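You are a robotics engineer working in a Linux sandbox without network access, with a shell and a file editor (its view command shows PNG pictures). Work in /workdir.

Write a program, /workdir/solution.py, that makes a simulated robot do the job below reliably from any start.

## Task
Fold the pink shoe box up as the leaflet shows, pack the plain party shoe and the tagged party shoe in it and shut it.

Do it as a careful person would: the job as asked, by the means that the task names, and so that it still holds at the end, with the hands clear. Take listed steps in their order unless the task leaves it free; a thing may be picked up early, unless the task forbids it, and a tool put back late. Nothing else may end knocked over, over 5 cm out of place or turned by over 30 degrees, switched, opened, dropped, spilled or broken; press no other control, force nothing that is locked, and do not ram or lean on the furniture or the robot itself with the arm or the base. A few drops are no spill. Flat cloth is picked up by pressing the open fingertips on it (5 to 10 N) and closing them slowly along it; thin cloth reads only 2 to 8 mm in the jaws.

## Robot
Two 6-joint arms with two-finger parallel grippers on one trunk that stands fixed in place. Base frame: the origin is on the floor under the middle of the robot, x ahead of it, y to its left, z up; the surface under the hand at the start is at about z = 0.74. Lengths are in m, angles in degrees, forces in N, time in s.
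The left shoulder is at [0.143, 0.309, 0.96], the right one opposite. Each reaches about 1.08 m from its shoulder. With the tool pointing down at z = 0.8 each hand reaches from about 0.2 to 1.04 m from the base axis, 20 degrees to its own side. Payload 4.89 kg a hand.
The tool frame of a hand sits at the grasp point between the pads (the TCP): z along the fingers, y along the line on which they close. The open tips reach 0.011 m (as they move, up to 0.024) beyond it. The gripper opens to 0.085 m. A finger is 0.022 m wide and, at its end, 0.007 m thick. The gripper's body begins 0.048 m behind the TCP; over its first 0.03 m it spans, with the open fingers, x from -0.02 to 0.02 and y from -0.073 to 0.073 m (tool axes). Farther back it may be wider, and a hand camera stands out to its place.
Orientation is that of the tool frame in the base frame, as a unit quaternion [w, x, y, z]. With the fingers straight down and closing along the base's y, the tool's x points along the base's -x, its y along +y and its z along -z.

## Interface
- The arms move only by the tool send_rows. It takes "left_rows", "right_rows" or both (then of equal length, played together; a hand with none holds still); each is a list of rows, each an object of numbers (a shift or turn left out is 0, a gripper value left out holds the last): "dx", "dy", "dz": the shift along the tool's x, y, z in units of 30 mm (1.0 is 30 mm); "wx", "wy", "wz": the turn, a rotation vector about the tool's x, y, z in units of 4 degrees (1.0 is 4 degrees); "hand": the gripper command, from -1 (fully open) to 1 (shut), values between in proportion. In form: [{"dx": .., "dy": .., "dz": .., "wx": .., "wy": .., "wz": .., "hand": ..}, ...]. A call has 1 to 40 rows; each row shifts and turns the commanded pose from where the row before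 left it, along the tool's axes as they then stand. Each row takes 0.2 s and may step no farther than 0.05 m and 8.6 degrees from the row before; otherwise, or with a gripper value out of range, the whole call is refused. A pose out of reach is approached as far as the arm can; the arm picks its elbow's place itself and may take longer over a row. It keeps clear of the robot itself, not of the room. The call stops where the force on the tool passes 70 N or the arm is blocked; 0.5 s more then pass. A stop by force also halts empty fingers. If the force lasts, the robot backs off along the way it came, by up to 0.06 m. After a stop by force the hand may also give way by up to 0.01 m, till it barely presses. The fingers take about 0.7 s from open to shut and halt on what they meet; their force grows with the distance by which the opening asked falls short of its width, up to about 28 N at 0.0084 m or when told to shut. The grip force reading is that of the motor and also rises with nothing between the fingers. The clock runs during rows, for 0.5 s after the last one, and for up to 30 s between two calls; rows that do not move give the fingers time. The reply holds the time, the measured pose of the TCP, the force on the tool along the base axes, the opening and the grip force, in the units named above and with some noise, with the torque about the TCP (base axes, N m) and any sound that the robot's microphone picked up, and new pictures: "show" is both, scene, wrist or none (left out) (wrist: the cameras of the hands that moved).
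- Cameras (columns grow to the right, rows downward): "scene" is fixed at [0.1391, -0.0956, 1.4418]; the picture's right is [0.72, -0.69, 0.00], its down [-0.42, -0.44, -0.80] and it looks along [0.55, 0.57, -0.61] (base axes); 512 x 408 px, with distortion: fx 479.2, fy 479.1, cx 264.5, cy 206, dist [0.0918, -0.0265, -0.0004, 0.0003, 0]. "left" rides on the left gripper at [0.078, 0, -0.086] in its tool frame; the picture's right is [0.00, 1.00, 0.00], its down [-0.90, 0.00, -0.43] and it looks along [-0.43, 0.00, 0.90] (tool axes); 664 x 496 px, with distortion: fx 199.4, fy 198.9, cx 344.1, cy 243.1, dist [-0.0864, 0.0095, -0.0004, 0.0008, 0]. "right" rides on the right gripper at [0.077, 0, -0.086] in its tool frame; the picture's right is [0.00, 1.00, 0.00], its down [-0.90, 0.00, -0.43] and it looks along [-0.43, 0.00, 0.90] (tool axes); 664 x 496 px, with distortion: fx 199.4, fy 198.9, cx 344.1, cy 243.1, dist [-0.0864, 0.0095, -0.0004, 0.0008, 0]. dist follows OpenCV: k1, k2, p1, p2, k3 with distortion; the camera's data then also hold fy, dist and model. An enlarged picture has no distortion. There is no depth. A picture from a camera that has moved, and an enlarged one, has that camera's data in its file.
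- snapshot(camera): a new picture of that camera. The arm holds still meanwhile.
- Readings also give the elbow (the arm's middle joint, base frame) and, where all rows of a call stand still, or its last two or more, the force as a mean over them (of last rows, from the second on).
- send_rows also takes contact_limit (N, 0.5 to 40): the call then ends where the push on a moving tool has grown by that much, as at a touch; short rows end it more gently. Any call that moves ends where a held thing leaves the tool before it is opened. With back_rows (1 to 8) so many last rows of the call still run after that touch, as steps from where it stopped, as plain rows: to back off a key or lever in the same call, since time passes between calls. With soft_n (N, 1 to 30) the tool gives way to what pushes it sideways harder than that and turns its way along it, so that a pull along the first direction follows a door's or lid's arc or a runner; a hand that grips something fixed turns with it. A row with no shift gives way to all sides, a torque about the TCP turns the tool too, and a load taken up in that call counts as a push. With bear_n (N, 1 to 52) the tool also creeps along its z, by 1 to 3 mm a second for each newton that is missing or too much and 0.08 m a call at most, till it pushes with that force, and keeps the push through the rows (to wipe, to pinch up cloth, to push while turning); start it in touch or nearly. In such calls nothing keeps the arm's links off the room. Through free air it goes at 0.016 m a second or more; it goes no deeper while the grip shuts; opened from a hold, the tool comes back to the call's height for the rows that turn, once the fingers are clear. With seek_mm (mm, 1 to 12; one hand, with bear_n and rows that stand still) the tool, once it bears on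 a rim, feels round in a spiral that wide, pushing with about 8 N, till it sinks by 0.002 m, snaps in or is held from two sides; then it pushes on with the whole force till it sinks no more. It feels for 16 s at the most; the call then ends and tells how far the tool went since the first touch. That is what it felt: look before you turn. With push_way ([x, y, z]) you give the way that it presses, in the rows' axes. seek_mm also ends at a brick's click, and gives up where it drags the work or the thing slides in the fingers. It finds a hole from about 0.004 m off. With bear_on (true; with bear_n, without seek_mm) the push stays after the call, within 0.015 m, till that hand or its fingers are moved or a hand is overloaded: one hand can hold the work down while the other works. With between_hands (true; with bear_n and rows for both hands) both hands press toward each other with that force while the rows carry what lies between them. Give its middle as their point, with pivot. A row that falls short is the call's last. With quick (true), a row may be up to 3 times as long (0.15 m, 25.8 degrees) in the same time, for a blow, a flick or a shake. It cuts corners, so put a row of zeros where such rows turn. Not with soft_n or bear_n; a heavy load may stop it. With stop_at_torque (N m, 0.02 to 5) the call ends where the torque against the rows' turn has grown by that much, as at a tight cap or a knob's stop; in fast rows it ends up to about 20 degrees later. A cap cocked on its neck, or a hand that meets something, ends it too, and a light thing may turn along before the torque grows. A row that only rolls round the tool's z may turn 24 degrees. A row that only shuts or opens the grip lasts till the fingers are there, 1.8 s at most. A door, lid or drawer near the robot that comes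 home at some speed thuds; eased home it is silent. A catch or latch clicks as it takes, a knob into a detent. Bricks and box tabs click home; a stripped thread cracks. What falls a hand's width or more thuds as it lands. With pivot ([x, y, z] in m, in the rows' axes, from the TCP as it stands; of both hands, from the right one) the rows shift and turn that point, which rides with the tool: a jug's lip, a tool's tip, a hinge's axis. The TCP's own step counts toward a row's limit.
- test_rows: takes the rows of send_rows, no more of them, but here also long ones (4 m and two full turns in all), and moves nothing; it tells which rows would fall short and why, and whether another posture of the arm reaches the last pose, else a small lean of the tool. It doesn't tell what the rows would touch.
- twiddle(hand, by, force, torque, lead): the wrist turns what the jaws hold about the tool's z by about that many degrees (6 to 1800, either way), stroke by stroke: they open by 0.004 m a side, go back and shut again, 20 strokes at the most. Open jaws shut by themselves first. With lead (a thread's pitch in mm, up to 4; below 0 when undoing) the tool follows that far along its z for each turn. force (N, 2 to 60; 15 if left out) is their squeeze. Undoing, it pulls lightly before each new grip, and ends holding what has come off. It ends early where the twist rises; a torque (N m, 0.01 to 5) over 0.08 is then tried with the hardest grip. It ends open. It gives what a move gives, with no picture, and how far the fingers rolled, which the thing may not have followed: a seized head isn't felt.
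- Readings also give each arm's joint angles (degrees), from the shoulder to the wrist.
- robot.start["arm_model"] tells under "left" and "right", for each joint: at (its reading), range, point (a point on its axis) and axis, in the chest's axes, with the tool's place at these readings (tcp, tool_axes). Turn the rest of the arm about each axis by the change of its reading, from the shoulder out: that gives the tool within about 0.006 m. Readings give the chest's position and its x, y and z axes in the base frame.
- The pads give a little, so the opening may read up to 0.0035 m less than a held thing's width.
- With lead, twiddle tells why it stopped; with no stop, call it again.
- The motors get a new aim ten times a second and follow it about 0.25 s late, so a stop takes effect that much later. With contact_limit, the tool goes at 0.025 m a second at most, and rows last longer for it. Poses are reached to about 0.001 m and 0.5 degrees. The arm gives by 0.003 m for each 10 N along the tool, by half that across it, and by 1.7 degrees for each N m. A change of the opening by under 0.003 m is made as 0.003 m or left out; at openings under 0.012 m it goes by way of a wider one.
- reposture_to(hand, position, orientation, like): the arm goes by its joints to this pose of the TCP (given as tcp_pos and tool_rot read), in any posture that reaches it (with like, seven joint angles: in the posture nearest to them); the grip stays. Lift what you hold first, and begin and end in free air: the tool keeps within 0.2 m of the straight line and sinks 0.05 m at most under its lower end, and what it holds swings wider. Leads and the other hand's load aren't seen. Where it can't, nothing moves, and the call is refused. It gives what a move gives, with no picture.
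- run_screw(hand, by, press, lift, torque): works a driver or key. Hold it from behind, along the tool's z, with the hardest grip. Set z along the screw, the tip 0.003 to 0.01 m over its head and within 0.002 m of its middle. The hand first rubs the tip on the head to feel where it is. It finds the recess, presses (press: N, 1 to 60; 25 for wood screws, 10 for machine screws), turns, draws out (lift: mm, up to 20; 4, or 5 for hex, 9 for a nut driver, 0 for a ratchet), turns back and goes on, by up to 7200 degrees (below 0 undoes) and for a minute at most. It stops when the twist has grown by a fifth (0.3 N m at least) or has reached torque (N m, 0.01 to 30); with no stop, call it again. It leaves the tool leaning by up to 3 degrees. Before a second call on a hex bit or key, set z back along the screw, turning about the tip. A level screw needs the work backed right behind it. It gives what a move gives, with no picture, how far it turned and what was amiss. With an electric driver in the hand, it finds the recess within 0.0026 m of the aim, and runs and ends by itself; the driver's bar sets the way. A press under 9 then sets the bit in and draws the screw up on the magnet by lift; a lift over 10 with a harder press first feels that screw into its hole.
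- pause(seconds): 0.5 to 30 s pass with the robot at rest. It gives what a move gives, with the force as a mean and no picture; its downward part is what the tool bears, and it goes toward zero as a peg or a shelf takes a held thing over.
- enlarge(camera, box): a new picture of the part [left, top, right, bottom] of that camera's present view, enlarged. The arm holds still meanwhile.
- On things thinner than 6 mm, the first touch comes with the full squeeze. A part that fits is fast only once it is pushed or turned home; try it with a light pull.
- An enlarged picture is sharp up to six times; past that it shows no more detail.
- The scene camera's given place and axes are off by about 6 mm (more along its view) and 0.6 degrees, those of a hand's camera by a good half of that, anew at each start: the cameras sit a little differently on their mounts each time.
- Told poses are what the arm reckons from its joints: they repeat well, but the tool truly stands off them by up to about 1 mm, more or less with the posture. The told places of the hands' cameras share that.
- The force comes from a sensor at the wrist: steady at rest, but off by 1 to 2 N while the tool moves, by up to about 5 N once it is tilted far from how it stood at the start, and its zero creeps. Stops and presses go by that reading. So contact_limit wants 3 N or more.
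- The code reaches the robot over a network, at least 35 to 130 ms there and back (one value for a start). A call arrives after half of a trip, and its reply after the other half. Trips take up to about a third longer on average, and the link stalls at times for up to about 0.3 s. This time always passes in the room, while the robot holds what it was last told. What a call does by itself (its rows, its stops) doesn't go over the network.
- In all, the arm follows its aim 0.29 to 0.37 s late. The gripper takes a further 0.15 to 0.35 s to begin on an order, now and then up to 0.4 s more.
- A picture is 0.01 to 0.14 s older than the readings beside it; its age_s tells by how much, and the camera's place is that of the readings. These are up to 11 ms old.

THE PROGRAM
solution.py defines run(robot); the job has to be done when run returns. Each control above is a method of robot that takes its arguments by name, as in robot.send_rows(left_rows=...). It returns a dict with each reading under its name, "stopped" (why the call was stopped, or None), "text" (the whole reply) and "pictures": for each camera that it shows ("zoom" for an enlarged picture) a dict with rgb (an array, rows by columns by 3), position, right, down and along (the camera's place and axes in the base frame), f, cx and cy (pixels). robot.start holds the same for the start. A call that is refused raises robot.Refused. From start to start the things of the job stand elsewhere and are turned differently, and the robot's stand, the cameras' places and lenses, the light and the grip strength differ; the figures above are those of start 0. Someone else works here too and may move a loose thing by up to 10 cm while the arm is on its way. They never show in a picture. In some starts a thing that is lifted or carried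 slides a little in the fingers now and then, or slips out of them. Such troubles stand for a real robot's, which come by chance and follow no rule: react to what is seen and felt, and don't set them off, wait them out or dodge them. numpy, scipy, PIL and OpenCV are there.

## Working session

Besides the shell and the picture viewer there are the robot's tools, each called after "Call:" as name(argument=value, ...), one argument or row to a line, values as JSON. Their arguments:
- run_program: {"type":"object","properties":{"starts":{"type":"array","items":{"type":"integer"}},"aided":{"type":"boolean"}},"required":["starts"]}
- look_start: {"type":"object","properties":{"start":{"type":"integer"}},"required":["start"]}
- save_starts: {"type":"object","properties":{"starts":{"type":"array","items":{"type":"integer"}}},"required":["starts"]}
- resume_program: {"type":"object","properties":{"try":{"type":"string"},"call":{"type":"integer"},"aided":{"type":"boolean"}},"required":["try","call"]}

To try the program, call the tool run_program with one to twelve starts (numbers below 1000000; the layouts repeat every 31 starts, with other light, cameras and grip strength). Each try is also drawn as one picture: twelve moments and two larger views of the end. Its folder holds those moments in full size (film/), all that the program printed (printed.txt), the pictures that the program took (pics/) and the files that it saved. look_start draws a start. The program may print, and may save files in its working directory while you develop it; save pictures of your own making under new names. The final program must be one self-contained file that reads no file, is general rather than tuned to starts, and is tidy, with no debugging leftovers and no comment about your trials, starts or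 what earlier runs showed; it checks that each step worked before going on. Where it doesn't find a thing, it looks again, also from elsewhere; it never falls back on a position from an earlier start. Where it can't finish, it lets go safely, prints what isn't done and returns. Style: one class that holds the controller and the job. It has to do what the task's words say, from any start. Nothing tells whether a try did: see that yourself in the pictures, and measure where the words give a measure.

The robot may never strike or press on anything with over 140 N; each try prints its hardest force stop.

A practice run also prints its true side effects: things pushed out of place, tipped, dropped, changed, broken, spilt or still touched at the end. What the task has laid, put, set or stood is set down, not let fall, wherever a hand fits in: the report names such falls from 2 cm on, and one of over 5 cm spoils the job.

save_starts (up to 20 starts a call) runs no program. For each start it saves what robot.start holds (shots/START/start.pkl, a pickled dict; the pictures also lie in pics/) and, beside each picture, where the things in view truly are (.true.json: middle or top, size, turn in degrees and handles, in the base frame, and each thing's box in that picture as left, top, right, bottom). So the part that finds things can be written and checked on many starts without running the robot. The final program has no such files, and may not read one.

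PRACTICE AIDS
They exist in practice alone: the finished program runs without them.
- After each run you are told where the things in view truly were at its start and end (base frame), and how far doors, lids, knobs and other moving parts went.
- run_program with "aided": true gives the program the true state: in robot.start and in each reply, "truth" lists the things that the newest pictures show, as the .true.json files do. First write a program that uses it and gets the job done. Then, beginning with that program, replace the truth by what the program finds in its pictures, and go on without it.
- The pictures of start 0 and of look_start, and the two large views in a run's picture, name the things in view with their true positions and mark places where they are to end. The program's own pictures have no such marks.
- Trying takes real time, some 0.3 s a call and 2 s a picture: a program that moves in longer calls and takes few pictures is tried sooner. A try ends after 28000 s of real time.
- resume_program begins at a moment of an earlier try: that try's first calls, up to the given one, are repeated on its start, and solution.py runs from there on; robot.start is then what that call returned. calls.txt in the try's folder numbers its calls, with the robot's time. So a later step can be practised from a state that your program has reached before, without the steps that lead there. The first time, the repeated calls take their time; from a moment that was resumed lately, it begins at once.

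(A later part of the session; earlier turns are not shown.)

```bash
cd /workdir; cat dev/vision.py
```

```text
#TOP
def mirrored(half):
    return half + [(u, -v) for u, v in half[::-1]]


def dotted(outline, spacing):
    """Points along a polygon, its corners among them, and the way out of it at each."""
    corners = np.array([(u, v, 0.0) for u, v in outline])
    points, outs, winding = [], [], np.cross(corners, np.roll(corners, -1, 0)).sum(0)
    for a, b in zip(corners, np.roll(corners, -1, 0)):
        count = max(1, round(np.linalg.norm(b - a) / spacing))
        points += [*np.linspace(a, b, count, endpoint=False)]
        outs += [unit(np.cross(b - a, winding))] * count
    return np.array(points), np.array(outs)


def blank():
    """For each panel of the flat blank: its parent, a point of its crease, the way out from there, its outline."""
    panels = {
        'base': (None, (0, 0), U, mirrored([(-69, 108.3), (69, 108.3)])),
        'front': ('base', (-69, 0), -U, mirrored([(-123, 5), (-132, 11), (-132, 105), (-69, 105)])),
        'back': ('base', (69, 0), U, mirrored([(69, 105), (132, 105)])),
        'lid': ('back', (132, 0), U, mirrored([(132, 97), (266.7, 97)])),
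        'tuck': ('lid', (266.7, 0), U, mirrored([(266.7, 92), (304, 92), (317.5, 85.5), (323, 72)]))}
    ear = [(71, 105), (71, 165), (75, 169), (113.5, 169), (126.5, 145), (130, 105)]
    wing = [(134.5, 97), (139, 111), (149.5, 124.5), (166, 137.5), (190, 150), (240, 150), (259.5, 97)]
    inner = [(66.3, 178.2), (63.2, 238), (50, 238), (48, 240.8), (24, 240.8), (22, 238)]
    for side, h in HAND.items():
        for name, parent, crease, outline in (
                ('front ear', 'front', 105, [(-u, v) for u, v in ear]),
                ('back ear', 'back', 105, ear),
                ('wing', 'lid', 97, wing),
                ('outer', 'base', 108.3, [(-70.5, 108.3), (-70.5, 171.5), (70.5, 171.5), (70.5, 108.3)]),
                ('top', h + ' outer', 171.5, [(-67, 171.5), (-67, 178.2), (67, 178.2), (67, 171.5)]),
                ('inner', h + ' top', 178.2, inner + [(-u, v) for u, v in inner[::-1]])):
            panels[f'{h} {name}'] = parent, (0, side * crease), side * V, [(u, side * v) for u, v in outline]
    return panels


def shoe():
    """Points of a shoe that stands on the origin with its toe along x: on its stuffing, on its upper and round it."""
    edge, outs = dotted(mirrored([(-82, 11), (-67, 21), (-13, 21), (10, 26), (42, 29), (70, 21), (85, 9)]), 9)
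    height = np.interp(edge[:, :1], (-83, -50, 20, 83), (36, 31, 28, 10)) * Z
    toe = [(x, y, 45 - 0.42 * x) for x in (48, 57, 66, 75) for y in (-12, -4, 4, 12)]
    return {'stuffing': np.array([*product((-70, -61, -52, -43, -34, -27, 15, 22), (-10, -3, 3, 10), [33])]),
            'upper': np.vstack([toe, [(31, y, 30) for y in (-12, -7, 7, 12)], (edge - 3 * outs + 0.7 * height)[::2]]),
            'ring': np.vstack([edge + 4 * outs, edge + 3 * outs + height])}


def sample(image, at):
    at = np.float32(at)
    return cv2.remap(image, at[..., 0], at[..., 1], cv2.INTER_LINEAR)


def climb(score, state, steps, rounds=3):
    """The nearest best of a score, sought along each key with ever shorter steps."""
    best = score(state)
    for scale in 0.5 ** np.arange(rounds):
        for _ in range(15):
            before = best
            for key, step in steps.items():
                for way in (step, -step):
                    trial = {**state, key: state[key] + way * scale}
                    value = score(trial)
                    if value > best:
                        best, state = value, trial
                        break
            if best == before:
                break
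    return state


PANELS, SHOE = blank(), shoe()
EDGES = {name: dotted(panel[3], 5) for name, panel in PANELS.items()}
STARTS = np.cumsum([len(points) for points, _ in EDGES.values()])[:-1]
EARS = np.concatenate([['ear' in name] * len(points) for name, (points, _) in EDGES.items()])


#CLASS
class Vision(Core):
    # Seeing

    def view(self, h, picture):
        """A hand camera's picture with the maps that tell card, table, shoe and gripper apart.

        The grey gripper at the foot of each picture gives the camera's colour cast. For finding edges, what is burnt
        out to white is given the card's hue.
        """
        view = {key: np.array(value) for key, value in picture.items() if key != 'model'}
        sharp = np.float32(picture['rgb'])
        soft = cv2.GaussianBlur(sharp, (0, 0), 1) + 6
        red, green, blue = np.log(soft).transpose(2, 0, 1)
        light, tint, warmth = soft.mean(2), red + blue - 2 * green, red - blue
        self.greys[h].append(np.median(warmth[-50:, 300:390]))
        warmth -= np.median(self.greys[h])
        pink, glare = (tint > 0.19) & (light > 55), soft.max(2) > 257
        table = (tint < 0.12) & (warmth > 0.22) & (light > 35)
        clear, spread = np.pad(np.ones_like(light)[3:-3, 3:-3], 3), 1.6 * self.width(h)
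        slot = 10 + 130 * (spread > 50)
        finger = vec((20 + spread, 10), (60 + spread, 55), (260 + spread, 170), (250 + spread, 270), (0, 270),
                     (0, slot), (0.3 * spread, slot), (0.4 * spread, 10))
        for side in HAND:
            cv2.fillPoly(clear, [np.int32(finger * (side, 1) + (view['cx'], view['cy']))], 0)
        ground = cv2.GaussianBlur(np.float32(np.dstack([pink | table | glare, (pink | table) & ~glare])), (0, 0), 1)
        evidence = np.select([pink, table, glare | (light < 55)], [1, -1, 0], -0.3)
        cut = cv2.morphologyEx(red - green, cv2.MORPH_BLACKHAT, np.ones((7, 7))) - 2.5 / light
        cut = np.clip(cut, 0, 0.08) * (light > 0.8 * cv2.blur(light, (9, 9))) * clear
        burnt = np.clip((sharp[..., 2] - 236) / 16, 0, 1)
        magenta = np.maximum(sharp @ np.float32([1, -2, 1]), 200 * burnt - 100)
        burnt = cv2.GaussianBlur(burnt, (0, 0), 1)
        return dict(view, hand=h, tint=np.maximum(tint, 0.8 * burnt - 0.4), light=light, magenta=magenta, burnt=burnt,
                    clear=clear, fair=clear * ~glare, cut=cut, evidence=np.float32(evidence * clear),
                    maps=np.dstack([np.log(light), ground]))

    def snap(self, h):
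        return self.view(h, self.robot.snapshot(camera=h)['pictures'][h])

    def see(self, state, view, points):
        """Where points of the base frame lie in a picture, whose camera sits on its mount as the state has it."""
        mount = vec(*(state.get((view['hand'], i), 0) for i in range(6)))
        axes = np.column_stack([view['right'], view['down'], view['along']])
        local = ((points - 1000 * view['position']) @ axes - mount[:3]) @ cv2.Rodrigues(np.radians(mount[3:]))[0]
        x, y = np.moveaxis(np.clip(local[..., :2] / np.maximum(local[..., 2:], 1), -4, 4), -1, 0)
        k1, k2, p1, p2, k3 = view['dist']
        r2 = x * x + y * y
        g = 1 + r2 * (k1 + r2 * (k2 + r2 * k3))
        x, y = x * g + 2 * p1 * x * y + p2 * (r2 + 2 * x * x), y * g + p1 * (r2 + 2 * y * y) + 2 * p2 * x * y
        return np.stack([view['f'] * x + view['cx'], view['fy'] * y + view['cy']], -1)

    def shape(self, state):
        """The points along the edges of all panels, with the panel's normal and the way out at each."""
        frames = {None: (turn(Z, state['angle']), vec(state['x'], state['y'], TABLE + 1.3))}
        parts = []
        for name, (parent, crease, out, _) in PANELS.items():
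            axes, origin = frames[parent]
            folded = axes @ turn(vec(out[1], -out[0], 0), state[name])
            frames[name] = axes, origin = folded, origin + (axes - folded)[:, :2] @ crease
            points, outs = EDGES[name]
            parts.append([points @ axes.T + origin, np.tile(axes[:, 2], (len(points), 1)), outs @ axes.T])
        return np.concatenate(parts, 1)

    def faces(self, state, view, points, normals):
        """The pixels of the points, taken on that face of the card which looks toward the camera."""
        side = np.sign(((1000 * view['position'] - points) * normals).sum(1, keepdims=True))
        return self.see(state, view, points + 1.3 * side * normals)

    def silhouette(self, view, pixels):
        mask = np.zeros(view['light'].shape, np.uint8)
        for outline in np.split(np.int32(np.round(8 * pixels)), STARTS):
            cv2.fillPoly(mask, [outline], 1, shift=3)
        return mask

    def overlap(self, state, views):
        """How well the box covers what is pink in the pictures, and its ears' edges the grey strips of cut card."""
        points, normals, _ = self.shape(state)
        total = 0
        for view in views:
            pixels = self.faces(state, view, points, normals)
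            mask = self.silhouette(view, pixels)
            total += cv2.mean(view['evidence'], mask)[0] * cv2.countNonZero(mask)
            total += 300 * sample(view['cut'], pixels[None, EARS]).sum()
        return total

    def excess(self, state, view):
        """How many pink pixels lie close beyond the box's outline."""
        points, normals, _ = self.shape(state)
        mask = self.silhouette(view, self.faces(state, view, points, normals))
        beyond = cv2.distanceTransform(1 - mask, cv2.DIST_L2, 3)
        return ((beyond > 2.5) & (beyond < 12) & (view['evidence'] > 0)).sum()

    def match(self, state, view, reach):
        """The outline points where the card is seen to end, their pixels and normals, and how many should be seen."""
        points, normals, outs = self.shape(state)
        pixels, ahead, beyond = (self.faces(state, view, points + step, normals)
                                 for step in (0, np.cross(normals, outs), outs))
        across = (ahead - pixels)[:, ::-1] * (1, -1)
        across /= np.linalg.norm(across, axis=1, keepdims=True) + 1e-9
        across *= np.sign(((beyond - pixels) * across).sum(1, keepdims=True))
        near = pixels[:, None] + vec(-2.5, 2.5, 4)[:, None] * across[:, None]
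        due = (sample(self.silhouette(view, pixels), near) == (1, 0, 0)).all(1)
        due &= sample(view['maps'][..., 1] * view['clear'], near)[:, 0] > 0.5
        due &= sample(view['burnt'], near)[:, 2] < 0.3
        offsets = np.arange(-reach - 3, reach + 3.1, 0.5)
        magenta, tint, light = (sample(view[key], pixels[:, None] + offsets[:, None] * across[:, None])
                                for key in ('magenta', 'tint', 'light'))
        fall = (magenta[:, 4:-8] + magenta[:, 5:-7] - magenta[:, 7:-5] - magenta[:, 8:-4]) / (light[:, :-12] + 1)
        fall *= (tint[:, :-12] > 0.14) & (tint[:, 12:] < 0.55 * tint[:, :-12])
        fall *= (light[:, :-12] > 45) & (light[:, 12:] > 0)
        offsets = offsets[6:-6]
        peak = offsets[np.argmax(fall * (1 - 0.4 * np.abs(offsets) / reach), 1)]
        weights = np.maximum(fall - 0.5 * fall.max(1, keepdims=True), 0) * (np.abs(offsets - peak[:, None]) < 2)
        found = np.flatnonzero(due & (fall.max(1) > 0.15) & (weights.sum(1) > 0) & (np.abs(peak) < reach))
        offset = weights[found] @ offsets / weights[found].sum(1)
        return found, pixels[found] + offset[:, None] * across[found], across[found], due.sum()

    def refine(self, state, views, spread):
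        """Fit the outline to the edges seen; spread tells how far each free key may be off.

        Returns the state, and for each picture how many outline points lie on an edge and how many should.
        """
        spread = {**spread, **{(view['hand'], 'blur'): 0.5 for view in views}}
        sigma, first = vec(*spread.values()), vec(*(state.get(key, 0) for key in spread))
        x = first.copy()
        for reach in (9, 6, 4, 3, 3):
            matches = [self.match(state, view, reach) for view in views]

            def misfit(x):
                trial = {**state, **dict(zip(spread, x))}
                points, normals, _ = self.shape(trial)
                return [((self.faces(trial, view, points[found], normals[found]) - pixels) * across).sum(1)
                        + trial[view['hand'], 'blur'] for view, (found, pixels, across, _) in zip(views, matches)]
            errors = np.concatenate(misfit(x))
            slopes = np.column_stack([(np.concatenate(misfit(x + step)) - errors) * 20
                                      for step in 0.05 * np.eye(len(x))])
            change = np.zeros(len(x))
            for _ in range(5):
                weighted = slopes.T / (2 + 2 * ((errors + slopes @ change) / (0.25 * reach)) ** 2)
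                change = -np.linalg.solve(weighted @ slopes + np.diag(sigma ** -2),
                                          weighted @ errors + (x - first) / sigma ** 2)
            x += change
            state = {**state, **dict(zip(spread, x))}
        return state, np.array([((np.abs(errors) < 1.2).sum(), due) for errors, (*_, due) in zip(misfit(x), matches)])

    def locate(self, views, scans=(), wide=False):
        """The box's state that fits the pictures, with the named panels tried at all angles, or None."""
        def score(state):
            return self.overlap(state, views) - 0.5 * sum(abs(state[name] - self.state[name]) for name in PANELS)
        steps = dict(x=16, y=16, angle=6)
        offsets = [(u, v, a) for u in (-70, 0, 70) for v in (-70, 0, 70) for a in (-25, 0, 25)] if wide else [(0, 0, 0)]
        trials = [{**self.state, **{key: self.state[key] + d for key, d in zip(PLACE, offset)}} for offset in offsets]
        state = max((climb(score, trial, steps, 2) for trial in trials), key=score)
        for _ in range(2):
            for name in scans:
                angles = range(-60, 133, 4) if 'ear' in name else range(0, 121 if name in ('front', 'back') else 91, 3)
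                state = max([state] + [{**state, name: angle} for angle in angles], key=score)
            state = climb(score, state, {**steps, **dict.fromkeys(sorted(self.loose), 8)})
        state, counts = self.refine(state, views, {**dict.fromkeys(PLACE, 10), **dict.fromkeys(sorted(self.loose), 5)})
        seen, due = counts.sum(0)
        self.note(views, scans, state, counts)
        return state if seen > max(130, 0.45 * due) else None

    def look(self, *scans):
        """Find the box anew with the hands that are free; where that fails, look from other places."""
        free = [h for h in HANDS if h not in self.busy]
        for nudge in (vec(-40, 0, 40), vec(80, 0, 0), vec(-40, 0, -40), None):
            views = [self.snap(h) for h in free]
            state = self.locate(views, scans) or self.locate(views, scans, wide=True)
            if state:
                self.state = state
                return views
            if nudge is None:
                raise RuntimeError('the box cannot be made out')
            for h in free:
                self.shift(h, nudge, wait=2)

    def shoe_pixels(self, view, places, points):
        """Where points of a shoe lie in a picture, for each place (x, y, z of its sole's middle, heading, pitch)."""
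        axes = Rotation.from_euler('ZY', places[:, 3:], degrees=True).inv().as_matrix()
        return self.see(self.state, view, points @ axes + places[:, None, :3])

    def shoe_score(self, views, places, quorum, stride=1):
        """How well a shoe fits the pictures at each place: light stuffing, a dark upper, card or table round it.

        A place that is in view in fewer pictures than the quorum scores less.
        """
        total = count = 0
        for view in views:
            clear = view['clear'].copy()
            if self.packed is not None:
                pixels = self.shoe_pixels(view, self.in_base([self.packed]), SHOE['ring'])
                cv2.fillConvexPoly(clear, cv2.convexHull(np.int32(pixels)), 0)
            means, weight = [], 1
            for points in SHOE.values():
                at = self.shoe_pixels(view, places, points[::stride])
                seen = sample(clear, at)[..., None] + 1e-4
                means.append((sample(view['maps'], at) * seen).sum(1).T / seen.sum((1, 2)))
                weight = np.minimum(weight, np.clip(2.5 * seen.mean((1, 2)) - 1, 0, 1))
            stuffing, upper, ring = means
            fit = np.clip(stuffing[0] - upper[0], -1, 1.1) + 1.4 * ring[1] - 1.2 * upper[1] - stuffing[2]
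            total, count = total + weight * fit, count + weight
        return total / np.maximum(count, quorum)

    def fit_shoe(self, views, places, quorum, askew):
        """The best score and its place, searched from the places given; only a shoe askew may rise and pitch."""
        both = (-1, 0, 1)
        off_level = both if askew else [0]
        scores = np.concatenate([self.shoe_score(views, part, quorum, 3)
                                 for part in np.array_split(places, len(places) // 5000 + 1)])
        steps = np.array([*product(both, both, off_level, both, off_level)]) * (1, 1, 1, 0.8, 0.8)
        places = places[np.argsort(scores)[-12:]]
        for size in (8, 8, 4, 4, 4, 2, 2, 1, 1):
            trials = places[:, None] + size * steps
            scores = self.shoe_score(views, trials.reshape(-1, 5), quorum).reshape(len(places), -1)
            places = trials[range(len(places)), scores.argmax(1)]
        return scores.max(), places[scores.max(1).argmax()]

    def find_shoe(self, views, places, least):
        """The place at which a shoe fits best, or None; one that stands on its sole is preferred."""
        raised = places[:, 2] > TABLE + 5
        quorum = 0.75 * len(views) if raised.any() else 0.7
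        fits = {askew: self.fit_shoe(views, places[raised == askew], quorum, askew) for askew in set(raised)}
        score, place = fits[max(fits, key=lambda askew: fits[askew][0] - 0.2 * askew)]
        self.note_shoe(views, score, place)
        return place if score > least else None

    def slip(self, h, place):
        """How far toward its toe a shoe in the hand lies from a place, told by where its dark heel ends."""
        view, line = self.snap(h), np.array([*product(range(-140, 30), (-5, 0, 5), [33])])
        maps = sample(view['maps'], self.shoe_pixels(view, self.in_base([place]), line))
        light, ground, plain = maps.reshape(-1, 3, 3).mean(1).T
        paper, heel = light - plain, np.where(light > 1, light + 0.5 * ground, 9)
        steps = {x - 64: paper[x + 2:x + 32].mean() - heel[x - 14:x - 2].mean() for x in range(14, 138)}
        best = max(steps, key=steps.get); self.note_slip(h, view, place, best, steps[best])
        return best if steps[best] > 0.5 else 0

    def in_base(self, places):
        places = np.array(places, float)
        return np.column_stack([places[:, :3] @ self.axes.T + self.origin, places[:, 3:] + (self.state['angle'], 0)])

    def in_box(self, place):
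        return vec(*(place[:3] - self.origin) @ self.axes, wrap(place[3] - self.state['angle']), place[4])

    def survey(self, views):
        """Find the edges of the table, as distances from the blank along the table's own axes."""
        way = np.arange(-700, 700, 5.0)
        grid = np.dstack([*np.meshgrid(way, way), np.zeros((len(way),) * 2)])
        votes = sum(sample(view['fair'] * (view['maps'][..., 2] - 0.5), self.see(self.state, view, grid + self.origin))
                    for view in views)

        def score(edges):
            u, v, _ = np.moveaxis(grid @ turn(Z, edges['angle']), -1, 0)
            depth = np.min([u - edges['front'], edges['back'] - u, v - edges['right'], edges['left'] - v], 0)
            return (np.clip(depth / 5 + 0.5, 0, 1) * votes).sum()
        edges = dict(angle=self.state['angle'], front=-120, back=300, left=300, right=-300)
        for _ in range(2):
            edges = climb(score, edges, {**dict.fromkeys(edges, 32), 'angle': 6}, 4)
        self.table = dict(edges, origin=self.origin, axes=turn(Z, edges['angle']))

    def spot_shoe(self, side, views, least):
        """Seek a shoe all over the table on a side of the box, and keep its place in mind; returns it, or None."""
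        table = self.table
        spots = product(np.arange(table['front'], 380, 16), np.arange(table['right'], table['left'], 16), [0])
        spots = np.array([*spots]) @ table['axes'].T + table['origin']
        u, v, _ = ((spots - self.origin) @ self.axes).T
        spots = spots[side * v > np.where(u > 160, 40, 120)]
        places = [(*spot, heading, 0) for spot in spots for heading in range(0, 360, 20)]
        place = self.find_shoe(views, np.array(places), least)
        if place is not None:
            self.shoes[side] = place
        return place

    def find_blank(self, views):
        """The blank's rough place, tried from all over the reach of the arms."""
        def score(state):
            return self.overlap(state, views)
        trials = sorted(({**self.state, 'x': x, 'y': y, 'angle': a} for x in range(400, 900, 80)
                         for y in range(-480, 561, 80) for a in range(-90, 91, 30)), key=score)
        return max((climb(score, trial, dict(x=32, y=32, angle=12), 4) for trial in trials[-6:]), key=score)

    def calibrate(self):
        """Find the blank, and from it how the hand cameras truly sit on their mounts; then the table and the shoes."""
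        mounts = {(h, i): sigma for h in HANDS for i, sigma in enumerate((2, 2, 5, 0.3, 0.3, 0.3))}
        views = [self.view(h, self.now['pictures'][h]) for h in HANDS]
        for _ in range(3):
            self.state = self.find_blank(views)
            self.park(1, -1)
            views = [self.snap(h) for h in HANDS]
            self.state = self.find_blank(views)
            for side, h in HAND.items():
                for azimuth in (100, 180, 260):
                    axes = tool(camera=azimuth - self.state['angle'])
                    tip = vec(50, 60 * side, 180) - 60 * axes[:, 0]
                    self.move({h: self.viewpoint(side, tip, axes)}, wait=2, strict=False)
                    views.append(self.snap(h))
                self.park(side)
            state, counts = self.refine(self.state, views, {**dict.fromkeys(PLACE, 20), **mounts})
            self.note(views, (), state, counts)
            if (counts[:, 0] > 0.45 * counts[:, 1]).all():
                self.state = state
                self.survey(views)
                for side in HAND:
                    self.spot_shoe(side, views, 0.9)
                return
            views = [self.snap(h) for h in HANDS]
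        raise RuntimeError('the flat blank cannot be made out')
```

```bash
cd /workdir; cat dev/dbg.py dev/mk.py dev/final.py dev/ed.py dev/t18.py; cat /tmp/plan_old.txt
```

```text
#END
import pickle
np.set_printoptions(precision=1, suppress=True, linewidth=220)
SHORT = {'front wall': 'front', 'back wall': 'back', 'lid': 'lid', 'tuck flap': 'tuck'}
for _h in HANDS:
    SHORT.update({f'{_h} {a}': f'{_h} {b}' for a, b in (('front ear',) * 2, ('back ear',) * 2, ('lid wing', 'wing'), ('outer wall', 'outer'), ('wall top', 'top'), ('inner wall', 'inner'))})
def abbr(n): return ''.join(w[0] for w in n.split()).upper()
import builtins
LOG = open('log.txt', 'w')
def print(*a):
    builtins.print(*a, file=LOG, flush=True)
    t = ' '.join(map(str, a))
    if any(k in t for k in ('FAILED', 'HALTED', 'STOP', 'RETRY', 'DONE')): builtins.print(t[:200])
class Spy:
    def __init__(s, robot): s.r = robot; s.start = robot.start; s.n = 0; s.Refused = robot.Refused; s.truth = {}; s.take(robot.start)
    def take(s, rep):
        t = rep.get('truth') or []
        for x in (t['things'] if isinstance(t, dict) else t): s.truth[x['name']] = dict(x, n=s.n)
    def __getattr__(s, k):
        f = getattr(s.r, k)
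        def g(**kw):
            out = f(**kw); s.n += 1; s.take(out); return out
        return g
class Debug:
    verbose = False; angs = False
    def fresh(s): return {k: t for k, t in s.robot.truth.items() if t['n'] >= s.robot.n - 1}
    def true_state(s):
        out = {}
        for k, t in s.fresh().items():
            if k == 'pink shoe box': out.update(x=1000 * t['centre'][0], y=1000 * t['centre'][1], angle=t['yaw'] + 90)
            elif k[14:] in SHORT and 'now' in t: out[SHORT[k[14:]]] = t['now']
        return out
    def view(s, h, picture):
        v = super().view(h, picture); v['raw'] = picture; v['width'] = s.width(h); return v
    def keep(s, views, **kw):
        raw = [(v['hand'], v.get('width', 85), dict(v['raw'], rgb=cv2.imencode('.png', v['raw']['rgb'])[1])) for v in views]
        pickle.dump(dict(views=raw, prior=s.state, loose=s.loose, busy=s.busy, table=s.table, shoes=s.shoes, packed=s.packed, greys=s.greys, truth=s.true_state(), things=s.fresh(), **kw), open(f"{'s' if 'place' in kw else 'b'}_{s.robot.n:03d}.pkl", 'wb'))
    def note(s, views, scans, state, counts):
        t = s.true_state(); out = f'[{s.robot.n}] look {counts[:, 0].sum()}/{counts[:, 1].sum()} min{(counts[:, 0] / (counts[:, 1] + 1)).min():.2f}'
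        out += f" d{s.axes.T[:2, :2] @ vec(state['x'] - s.state['x'], state['y'] - s.state['y'])}"
        if 'x' in t: out += f" ERR{s.axes.T[:2, :2] @ vec(state['x'] - t['x'], state['y'] - t['y'])} {state['angle'] - t['angle']:.1f}"
        out += ''.join(f" {abbr(k)}={state[k]:.0f}" + (f'({t[k]:.0f})' if k in t else '') for k in sorted(s.loose | set(scans)) if k in scans or abs(state[k] - t.get(k, state[k])) > 8)
        print(' '.join(out.split())); s.keep(views, scans=scans, state=state)
    def note_shoe(s, views, score, place):
        out = f'[{s.robot.n}] shoe {score:.2f} {s.in_box(place)}'
        for k, t in s.fresh().items():
            e = turn(Z, t['yaw']).T @ (place[:3] + turn(Z, place[3]) @ turn(V, place[4]) @ (20 * Z) - 1000 * vec(*t['centre'])) if 'party shoe' in k else None
            if e is not None and np.abs(e).max() < 50: out += f" ERR{k[:5]}{e} {wrap(place[3] - t['yaw']):.0f} t{t['tilt']}"
        print(' '.join(out.split())); s.keep(views, place=place)
    def note_slip(s, h, view, place, best, score):
        pl = s.in_base([place])[0]; out = f'[{s.robot.n}] slip {best} {score:.2f}'
        for k, t in s.fresh().items():
            e = turn(Z, pl[3]).T @ (1000 * vec(*t['centre']) - pl[:3]) if 'party shoe' in k else None
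            if e is not None and np.abs(e).max() < 70 and abs(e[1]) < 30: out += f" TRUE{e} t{t['tilt']}"
        print(out); s.keep([view], place=pl, slip=best)
    def move(s, paths, *a, tag='', **kw):
        n = s.clicks
        if 'right' in s.table:
            for h, ps in paths.items():
                side = 1 if h == 'left' else -1; worst = (999,)
                for p, R, _ in ps if isinstance(ps, list) else [ps]:
                    W = p - 242 * R[:, 2]; x, y, _ = W - vec(60, 420 * side, 0)
                    o = turn(Z, np.degrees(np.arctan2(y, x) + side * np.arcsin(134 / np.hypot(x, y)))) @ V
                    w = (W + 100 * unit(np.cross(o, R[:, 2])) + 127 * side * o - s.table['origin']) @ s.table['axes']
                    beyond = s.table['right'] - w[1]
                    c = s.table['left'] - w[1] if side > 0 else min(max(60 - beyond, w[2] - 64, s.table['front'] + 270 - w[0]), max(240 - beyond, w[2] - 156, s.table['front'] + 270 - w[0]))
                    worst = min(worst, (round(c), tuple(w.round().tolist())))
                if worst[0] < (70 if side > 0 else 90): print(f'[{s.robot.n}] NEAR {h}', *worst)
        try: super().move(paths, *a, **kw)
        except Halted:
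            s.say('HALTED'); raise
        if s.clicks > n: tag += ' CLICK'
        if tag or ((s.now['stopped'] or 'short by' in s.now['text']) and 'contact_limit' not in kw) or s.verbose: s.say(tag, paths)
    def say(s, tag, hs=HANDS):
        out = f"[{s.robot.n}] {tag}"
        for h in hs:
            if s.tip(h)[2] > 260: continue
            e = s.axes.T @ (s.measured(h)[0] - s.aim[h][0])
            out += f" |{h[0]} {s.tip(h).round()} F{s.force(h).round()} w{s.width(h):.1f}" + (f" err{e.round()}" if np.abs(e).max() > 2.5 else '')
        if s.now['stopped']: out += ' STOP ' + str(s.now['stopped'])[8:230]
        for l in s.now['text'].split('\n'):
            if 'sound' in l or 'heard' in l or 'short' in l or 'reach' in l: out += ' ## ' + l[:150]
        print(' '.join(out.replace('. ', ' ').replace('.]', ']').split()))
    def ang(s, tag=''):
        if not s.angs: return
        s.robot.snapshot(camera='scene'); t = s.true_state(); out = ''
        if 'x' in t: out = f"box{s.axes.T[:2, :2] @ vec(t['x'] - s.state['x'], t['y'] - s.state['y'])} {t['angle'] - s.state['angle']:.0f}"
        print('   T', tag, out, ' '.join(f'{abbr(k)}={v:.0f}' for k, v in sorted(t.items()) if k not in PLACE and abs(v - s.state[k]) > 2.5))
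    def achieve(s, step, done, failure):
        def check():
            ok = done()
            if not ok: print(f'[{s.robot.n}] RETRY', failure)
            return ok
        super().achieve(step, check, failure)
    def shoe_truth(s, tag=''):
        print('   S', tag, *[f"{k[:5]}{((1000 * vec(*x['centre']) - s.origin) @ s.axes).round()} h{wrap(x['yaw'] - s.state['angle']):.0f} t{x['tilt']} z{x['foot_top_z']}" for k, x in s.fresh().items() if 'party' in k])
    def heights(s):
        if not s.angs: return
        s.robot.snapshot(camera='scene'); t = s.fresh()
        print('   H', *[f"{abbr(k[14:]) or 'base'}{((1000 * vec(*x['centre']) - s.origin) @ s.axes).round()}{x.get('now', '')}" for k, x in t.items() if k[14:] in ('', 'tuck flap', 'lid', 'right lid wing', 'front wall', 'back wall', 'left inner wall') and 'pink' in k], f'w{s.width("left"):.1f}')
    def mark(s, tag):
        print(f'=== {tag} [{s.robot.n}] t={s.now["clock"]:.0f}')
        pickle.dump(dict(state=s.state, loose=s.loose, busy=s.busy, table=s.table, shoes=s.shoes, packed=s.packed, greys=s.greys), open(f'm_{tag}.pkl', 'wb'))
"""mk.py [RUN MARK] <<body : builds a dev solution.py"""
import sys,pickle,re
def parts():
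    top=cls=''
    for f in ('core','vision','steps'):
        a,b=open(f'/workdir/dev/{f}.py').read().split('#CLASS\n'); top+=a.replace('#TOP\n',''); cls+=b+'\n\n'
    return top,cls
def source(): return ''.join(parts())
if __name__=='__main__':
    import numpy as np
    s=source()+open('/workdir/dev/dbg.py').read()+'class J(Debug, Steps): pass\ndef run(robot):\n    d = J(Spy(robot))\n'
    if len(sys.argv)>2:
        s+=f"    d.__dict__.update(pickle.loads({open(f'/workdir/runs/{sys.argv[1]}/m_{sys.argv[2]}.pkl','rb').read()!r}))\n"
    body=sys.stdin.read() or "for step in 'calibrate walls right_side left_side shoes_in shut'.split():\n    getattr(d, step)(); d.mark(step)\nprint('DONE')\n"
    s+='    try:\n'+''.join('        '+l+'\n' for l in body.splitlines())+'    except RuntimeError as e:\n        print("FAILED", e); d.mark("failed")\n'
    open('/workdir/solution.py','w').write(s); compile(s,'s','exec')
"final.py : builds the tidy solution.py"
import re,ast
from mk import parts
top,cls=parts()
cls=re.sub(r"class (Vision|Steps)\(\w+\):\n","",cls).replace('class Core:\n','class BoxPacker:\n    """The controller and the job."""\n\n')
out=[]
for l in cls.split('\n'):
    l=re.sub(r"; (self\.(say|ang|heights|shoe_truth|note_slip)|print)\(.*$","",l)
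    if re.match(r"\s*(self\.(note|note_shoe|say|ang|heights)\(|print\((f'lifted|'arrange))",l): continue
    out.append(l)
cls='\n'.join(out)
cls=re.sub(r"    def carry\(.*?\n\n","",cls,flags=re.S)
cls=re.sub(r"self\.carry\(h, (.*)\)\n",r"self.move({h: \1}, step=20, wait=2, retries=0)\n",cls)
cls=re.sub(r"\n{3,}","\n\n",cls).rstrip()+"\n\n\ndef run(robot):\n    BoxPacker(robot).work()\n"
s=re.sub(r"\n{4,}","\n\n\n",top)+cls
ast.parse(s); open('/workdir/solution.py','w').write(s); open('/workdir/dev/final_solution.py','w').write(s)
print(len(s.split('\n')),'lines; longest',max(map(len,s.split('\n')))); print([l.strip()[:60] for l in s.split('\n') if 'print' in l or '; self' in l])
S={f:open(f'/workdir/dev/{f}.py').read() for f in ('core','vision','steps')}
def R(a,b):
    hits=[f for f in S if a in S[f]]
    assert len(hits)==1 and S[hits[0]].count(a)==1,(a,hits)
    S[hits[0]]=S[hits[0]].replace(a,b)
def save():
    for f in S: open(f'/workdir/dev/{f}.py','w').write(S[f])
"dry run of the whole job on the surveyed layouts: placements and margins"
from kin import *
S=stages()
LOG=[]
NS['print']=lambda *a,**k: LOG.append(a) if a[0]=='front' else None
class Plan(Dry):
    log=LOG
    def slide(s,goal,depth=0): s.state.update({k:goal[k] for k in PLACE})
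    drag=slide
    def hold(s,h,spot,axes,above): s.move({h:s.pose(spot+above,axes)}); s.press(h,spot,axes,40)
    def look(s,*a): return []
    def spot_shoe(s,*a): pass
    def achieve(s,step,*a):
        n=step.__name__
        if n=='raise_front':
            s.robot.place(s); s.robot.rows.clear(); step(); r=s.robot.rows
            S['front']=np.array([[(h[0]-s.origin)@s.axes for h in row] for row in r])[::2],np.array([[s.axes.T@h[1] for h in row] for row in r])[::2]
        if n=='raise_back':
            s.robot.place(s); s.robot.rows.clear(); step(); r=s.robot.rows
            S['back']=np.array([[(h[0]-s.origin)@s.axes for h in row] for row in r])[::2],np.array([[s.axes.T@h[1] for h in row] for row in r])[::2]
        k={'raise_front':'front','raise_back':'back','close_lid':'shut'}.get(n)
        if k: s.rep(k)
    def rep(s,k,extra=''):
        g=[s.state[j] for j in PLACE]; m=margins(S[k],*g,s.table); extra+='R'*(k=='front' and s.log[-1][1]<0) if k=='front' else ''; m.pop('arms') if m['arms']>25 else 0
        dep=((s.origin-s.table['origin'])@s.table['axes'])[0]-s.table['front']
        s.out.append(f"{k[:2]}({g[0]:.0f},{g[1]:.0f},{g[2]:.0f};{dep:.0f}){extra} "+' '.join(f'{k}={v:.0f}' for k,v in m.items() if v<(10 if k[:2] in('j6','be','wa') else 20)))
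    def build_side(s,side): s.rep(HAND[side])
    def pack(s,side,u,h):
        place=s.in_box(s.shoes.pop(side)); lean,cant=s.stance(side,place)
        s.out.append(f'{HAND[side][0]}shoe{lean}/{cant}')
        s.robot.place(s); s.robot.rows.clear(); s.thick=42; s.hover_over=lambda side,place:(s.move({HAND[side]:[s.viewpoint(side,(130,side*270,275),tool(-25))]+[s.holding(place+(0,0,50,0,0),tool(-lean,-cant),80,b) for b in (130,60)]}),(place,lean,cant))[1]
        s.stow(side,place,u,h); s.thick=3; r=s.robot.rows
        seq=np.array([[(h[0]-s.origin)@s.axes for h in row] for row in r])[::2],np.array([[s.axes.T@h[1] for h in row] for row in r])[::2]
        m=margins(seq,*[s.state[j] for j in PLACE],s.table); s.out[-1]+=' '+' '.join(f'{k}={v:.0f}' for k,v in m.items() if v<(10 if k[:2] in('j6','be','wa') else 20))
def plan(state,table,shoes):
    r=Rec(); d=Plan.__new__(Plan); d.thick=3; Steps.__init__(d,r); d.state.update(state); d.table=table; d.shoes=dict(shoes); d.out=[]; r.place(d)
    for st in (d.walls,d.right_side,d.left_side,d.shoes_in,d.shut): st()
    return '| '.join(d.out)
def marks():
    seen={}
    for f in sorted(glob.glob('/workdir/runs/0[5-9]*/m_calibrate.pkl')+glob.glob('/workdir/runs/1*/m_calibrate.pkl')):
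        M=pickle.load(open(f,'rb')); n=int(f.split('start')[1].split('/')[0])%31
        if M['shoes'] and all(p is not None for p in M['shoes'].values()):
            M['shoes']={k:(p if len(p)==5 else vec(p[0],p[1],740,p[-1],0)) for k,p in M['shoes'].items()}; seen[n]=M
    return dict(sorted(seen.items()))
if __name__=='__main__':
    for n,M in marks().items(): print(n,plan(M['state'],M['table'],M['shoes']))
0 fr(548,477,2;176) | ba(494,447,-17;122) farR=14 bench=-19| ri(596,444,-17;223) links=14| le(566,324,0;192) | lshoe0/0 | rshoe20/0 | sh(617,252,-24;242) links=7
1 fr(676,-88,-19;168) | ba(655,-40,-45;119) | ri(667,-28,-46;119) | le(619,-76,-22;120) | lshoe45/0 | rshoe0/0 | sh(643,-52,-22;119) 
2 fr(627,-86,-39;180) | ba(627,-8,-47;125) | ri(636,-14,-37;135) | le(585,-44,-22;121) wall=2| lshoe35/10 wall=10| rshoe0/0 | sh(597,-32,-22;121) 
3 fr(615,0,-71;160) | ba(615,18,-44;147) | ri(651,-12,-42;194) bench=5| le(591,-21,-22;158) | lshoe0/0 | rshoe0/0 | sh(597,-24,-24;164) 
4 fr(564,-63,-32;168) | ba(615,9,-44;153) | ri(618,9,-35;155) | le(579,-33,-22;157) wall=5| lshoe15/0 | rshoe0/0 | sh(597,-21,-24;161) 
5 fr(692,69,-65;164) | ba(632,27,-42;152) | ri(632,27,-42;152) bench=2| le(590,-21,-22;156) | lshoe40/0 | rshoe0/0 | sh(599,-24,-23;165) 
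6 fr(693,46,-59;180) | ba(630,22,-41;153) | ri(630,22,-41;153) bench=-3| le(591,-20,-22;155) | lshoe15/0 | rshoe0/0 | sh(603,-17,-23;161) 
7 fr(691,-4,-54;164) | ba(640,8,-43;120) | ri(640,8,-43;120) | le(610,-22,-22;120) | lshoe40/0 | rshoe0/0 | sh(613,-19,-22;120) 
8 fr(700,-57,-28;160) | ba(667,-33,-45;120) | ri(667,-33,-45;120) | le(625,-75,-22;119) | lshoe25/5 wall=3| rshoe0/0 | sh(640,-60,-22;119) 
9 fr(674,-139,-59;152) | ba(674,-91,-45;118) | ri(683,-82,-44;118) | le(647,-118,-21;118) wall=-0| lshoe45/0 farL=19| rshoe0/0 | sh(647,-118,-21;118) nearR=18
10 fr(658,-12,-35;148) | ba(631,-0,-45;120) | ri(646,6,-46;127) | le(595,-36,-22;120) | lshoe15/5 | rshoe0/0 | sh(619,-12,-22;120) 
11 fr(534,-46,-26;140) | ba(576,14,-44;127) | ri(612,14,-34;153) | le(579,-34,-22;163) wall=3| lshoe0/5 | rshoe0/0 | sh(600,-19,-23;168) 
12 fr(663,11,-66;140) | ba(633,8,-44;121) | ri(645,8,-47;130) | le(597,-25,-22;120) | lshoe40/0 | rshoe0/0 | sh(606,-16,-22;119) 
13 fr(663,-38,-59;172) | ba(633,4,-45;121) | ri(648,4,-46;132) | le(597,-32,-22;121) | lshoe40/0 | rshoe0/0 | sh(597,-32,-22;121) 
14 fr(704,85,-53;164) | ba(632,31,-43;153) | ri(632,31,-43;153) bench=6| le(590,-20,-22;160) | lshoe30/0 | rshoe0/0 | sh(599,-20,-23;166) 
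15 fr(628,34,-30;144) | ba(649,61,-23;140) | ri(715,37,-16;204) | le(613,4,-23;154) | lshoe25/0 | rshoe0/0 | sh(601,-20,-23;162) 
17 fr(709,10,-51;172) | ba(637,10,-44;121) | ri(637,10,-44;121) | le(607,-20,-22;121) | lshoe40/0 | rshoe0/0 | sh(604,-23,-22;121) 
19 fr(709,10,-51;172) | ba(637,10,-44;121) | ri(637,10,-44;121) | le(607,-20,-22;121) | lshoe40/0 | rshoe0/0 | sh(604,-23,-22;121) 
20 fr(372,427,23;148) nearL=-193 links=13| ba(348,271,20;122) nearL=-186 arms=11 links=-34| ri(345,268,10;119) nearL=-156 bench=10 arms=-91 links=-136| le(420,271,-5;194) nearL=-89| lshoe0/0 | rshoe5/0 | sh(474,184,-43;247) nearL=-34 arms=-60 links=-105
```

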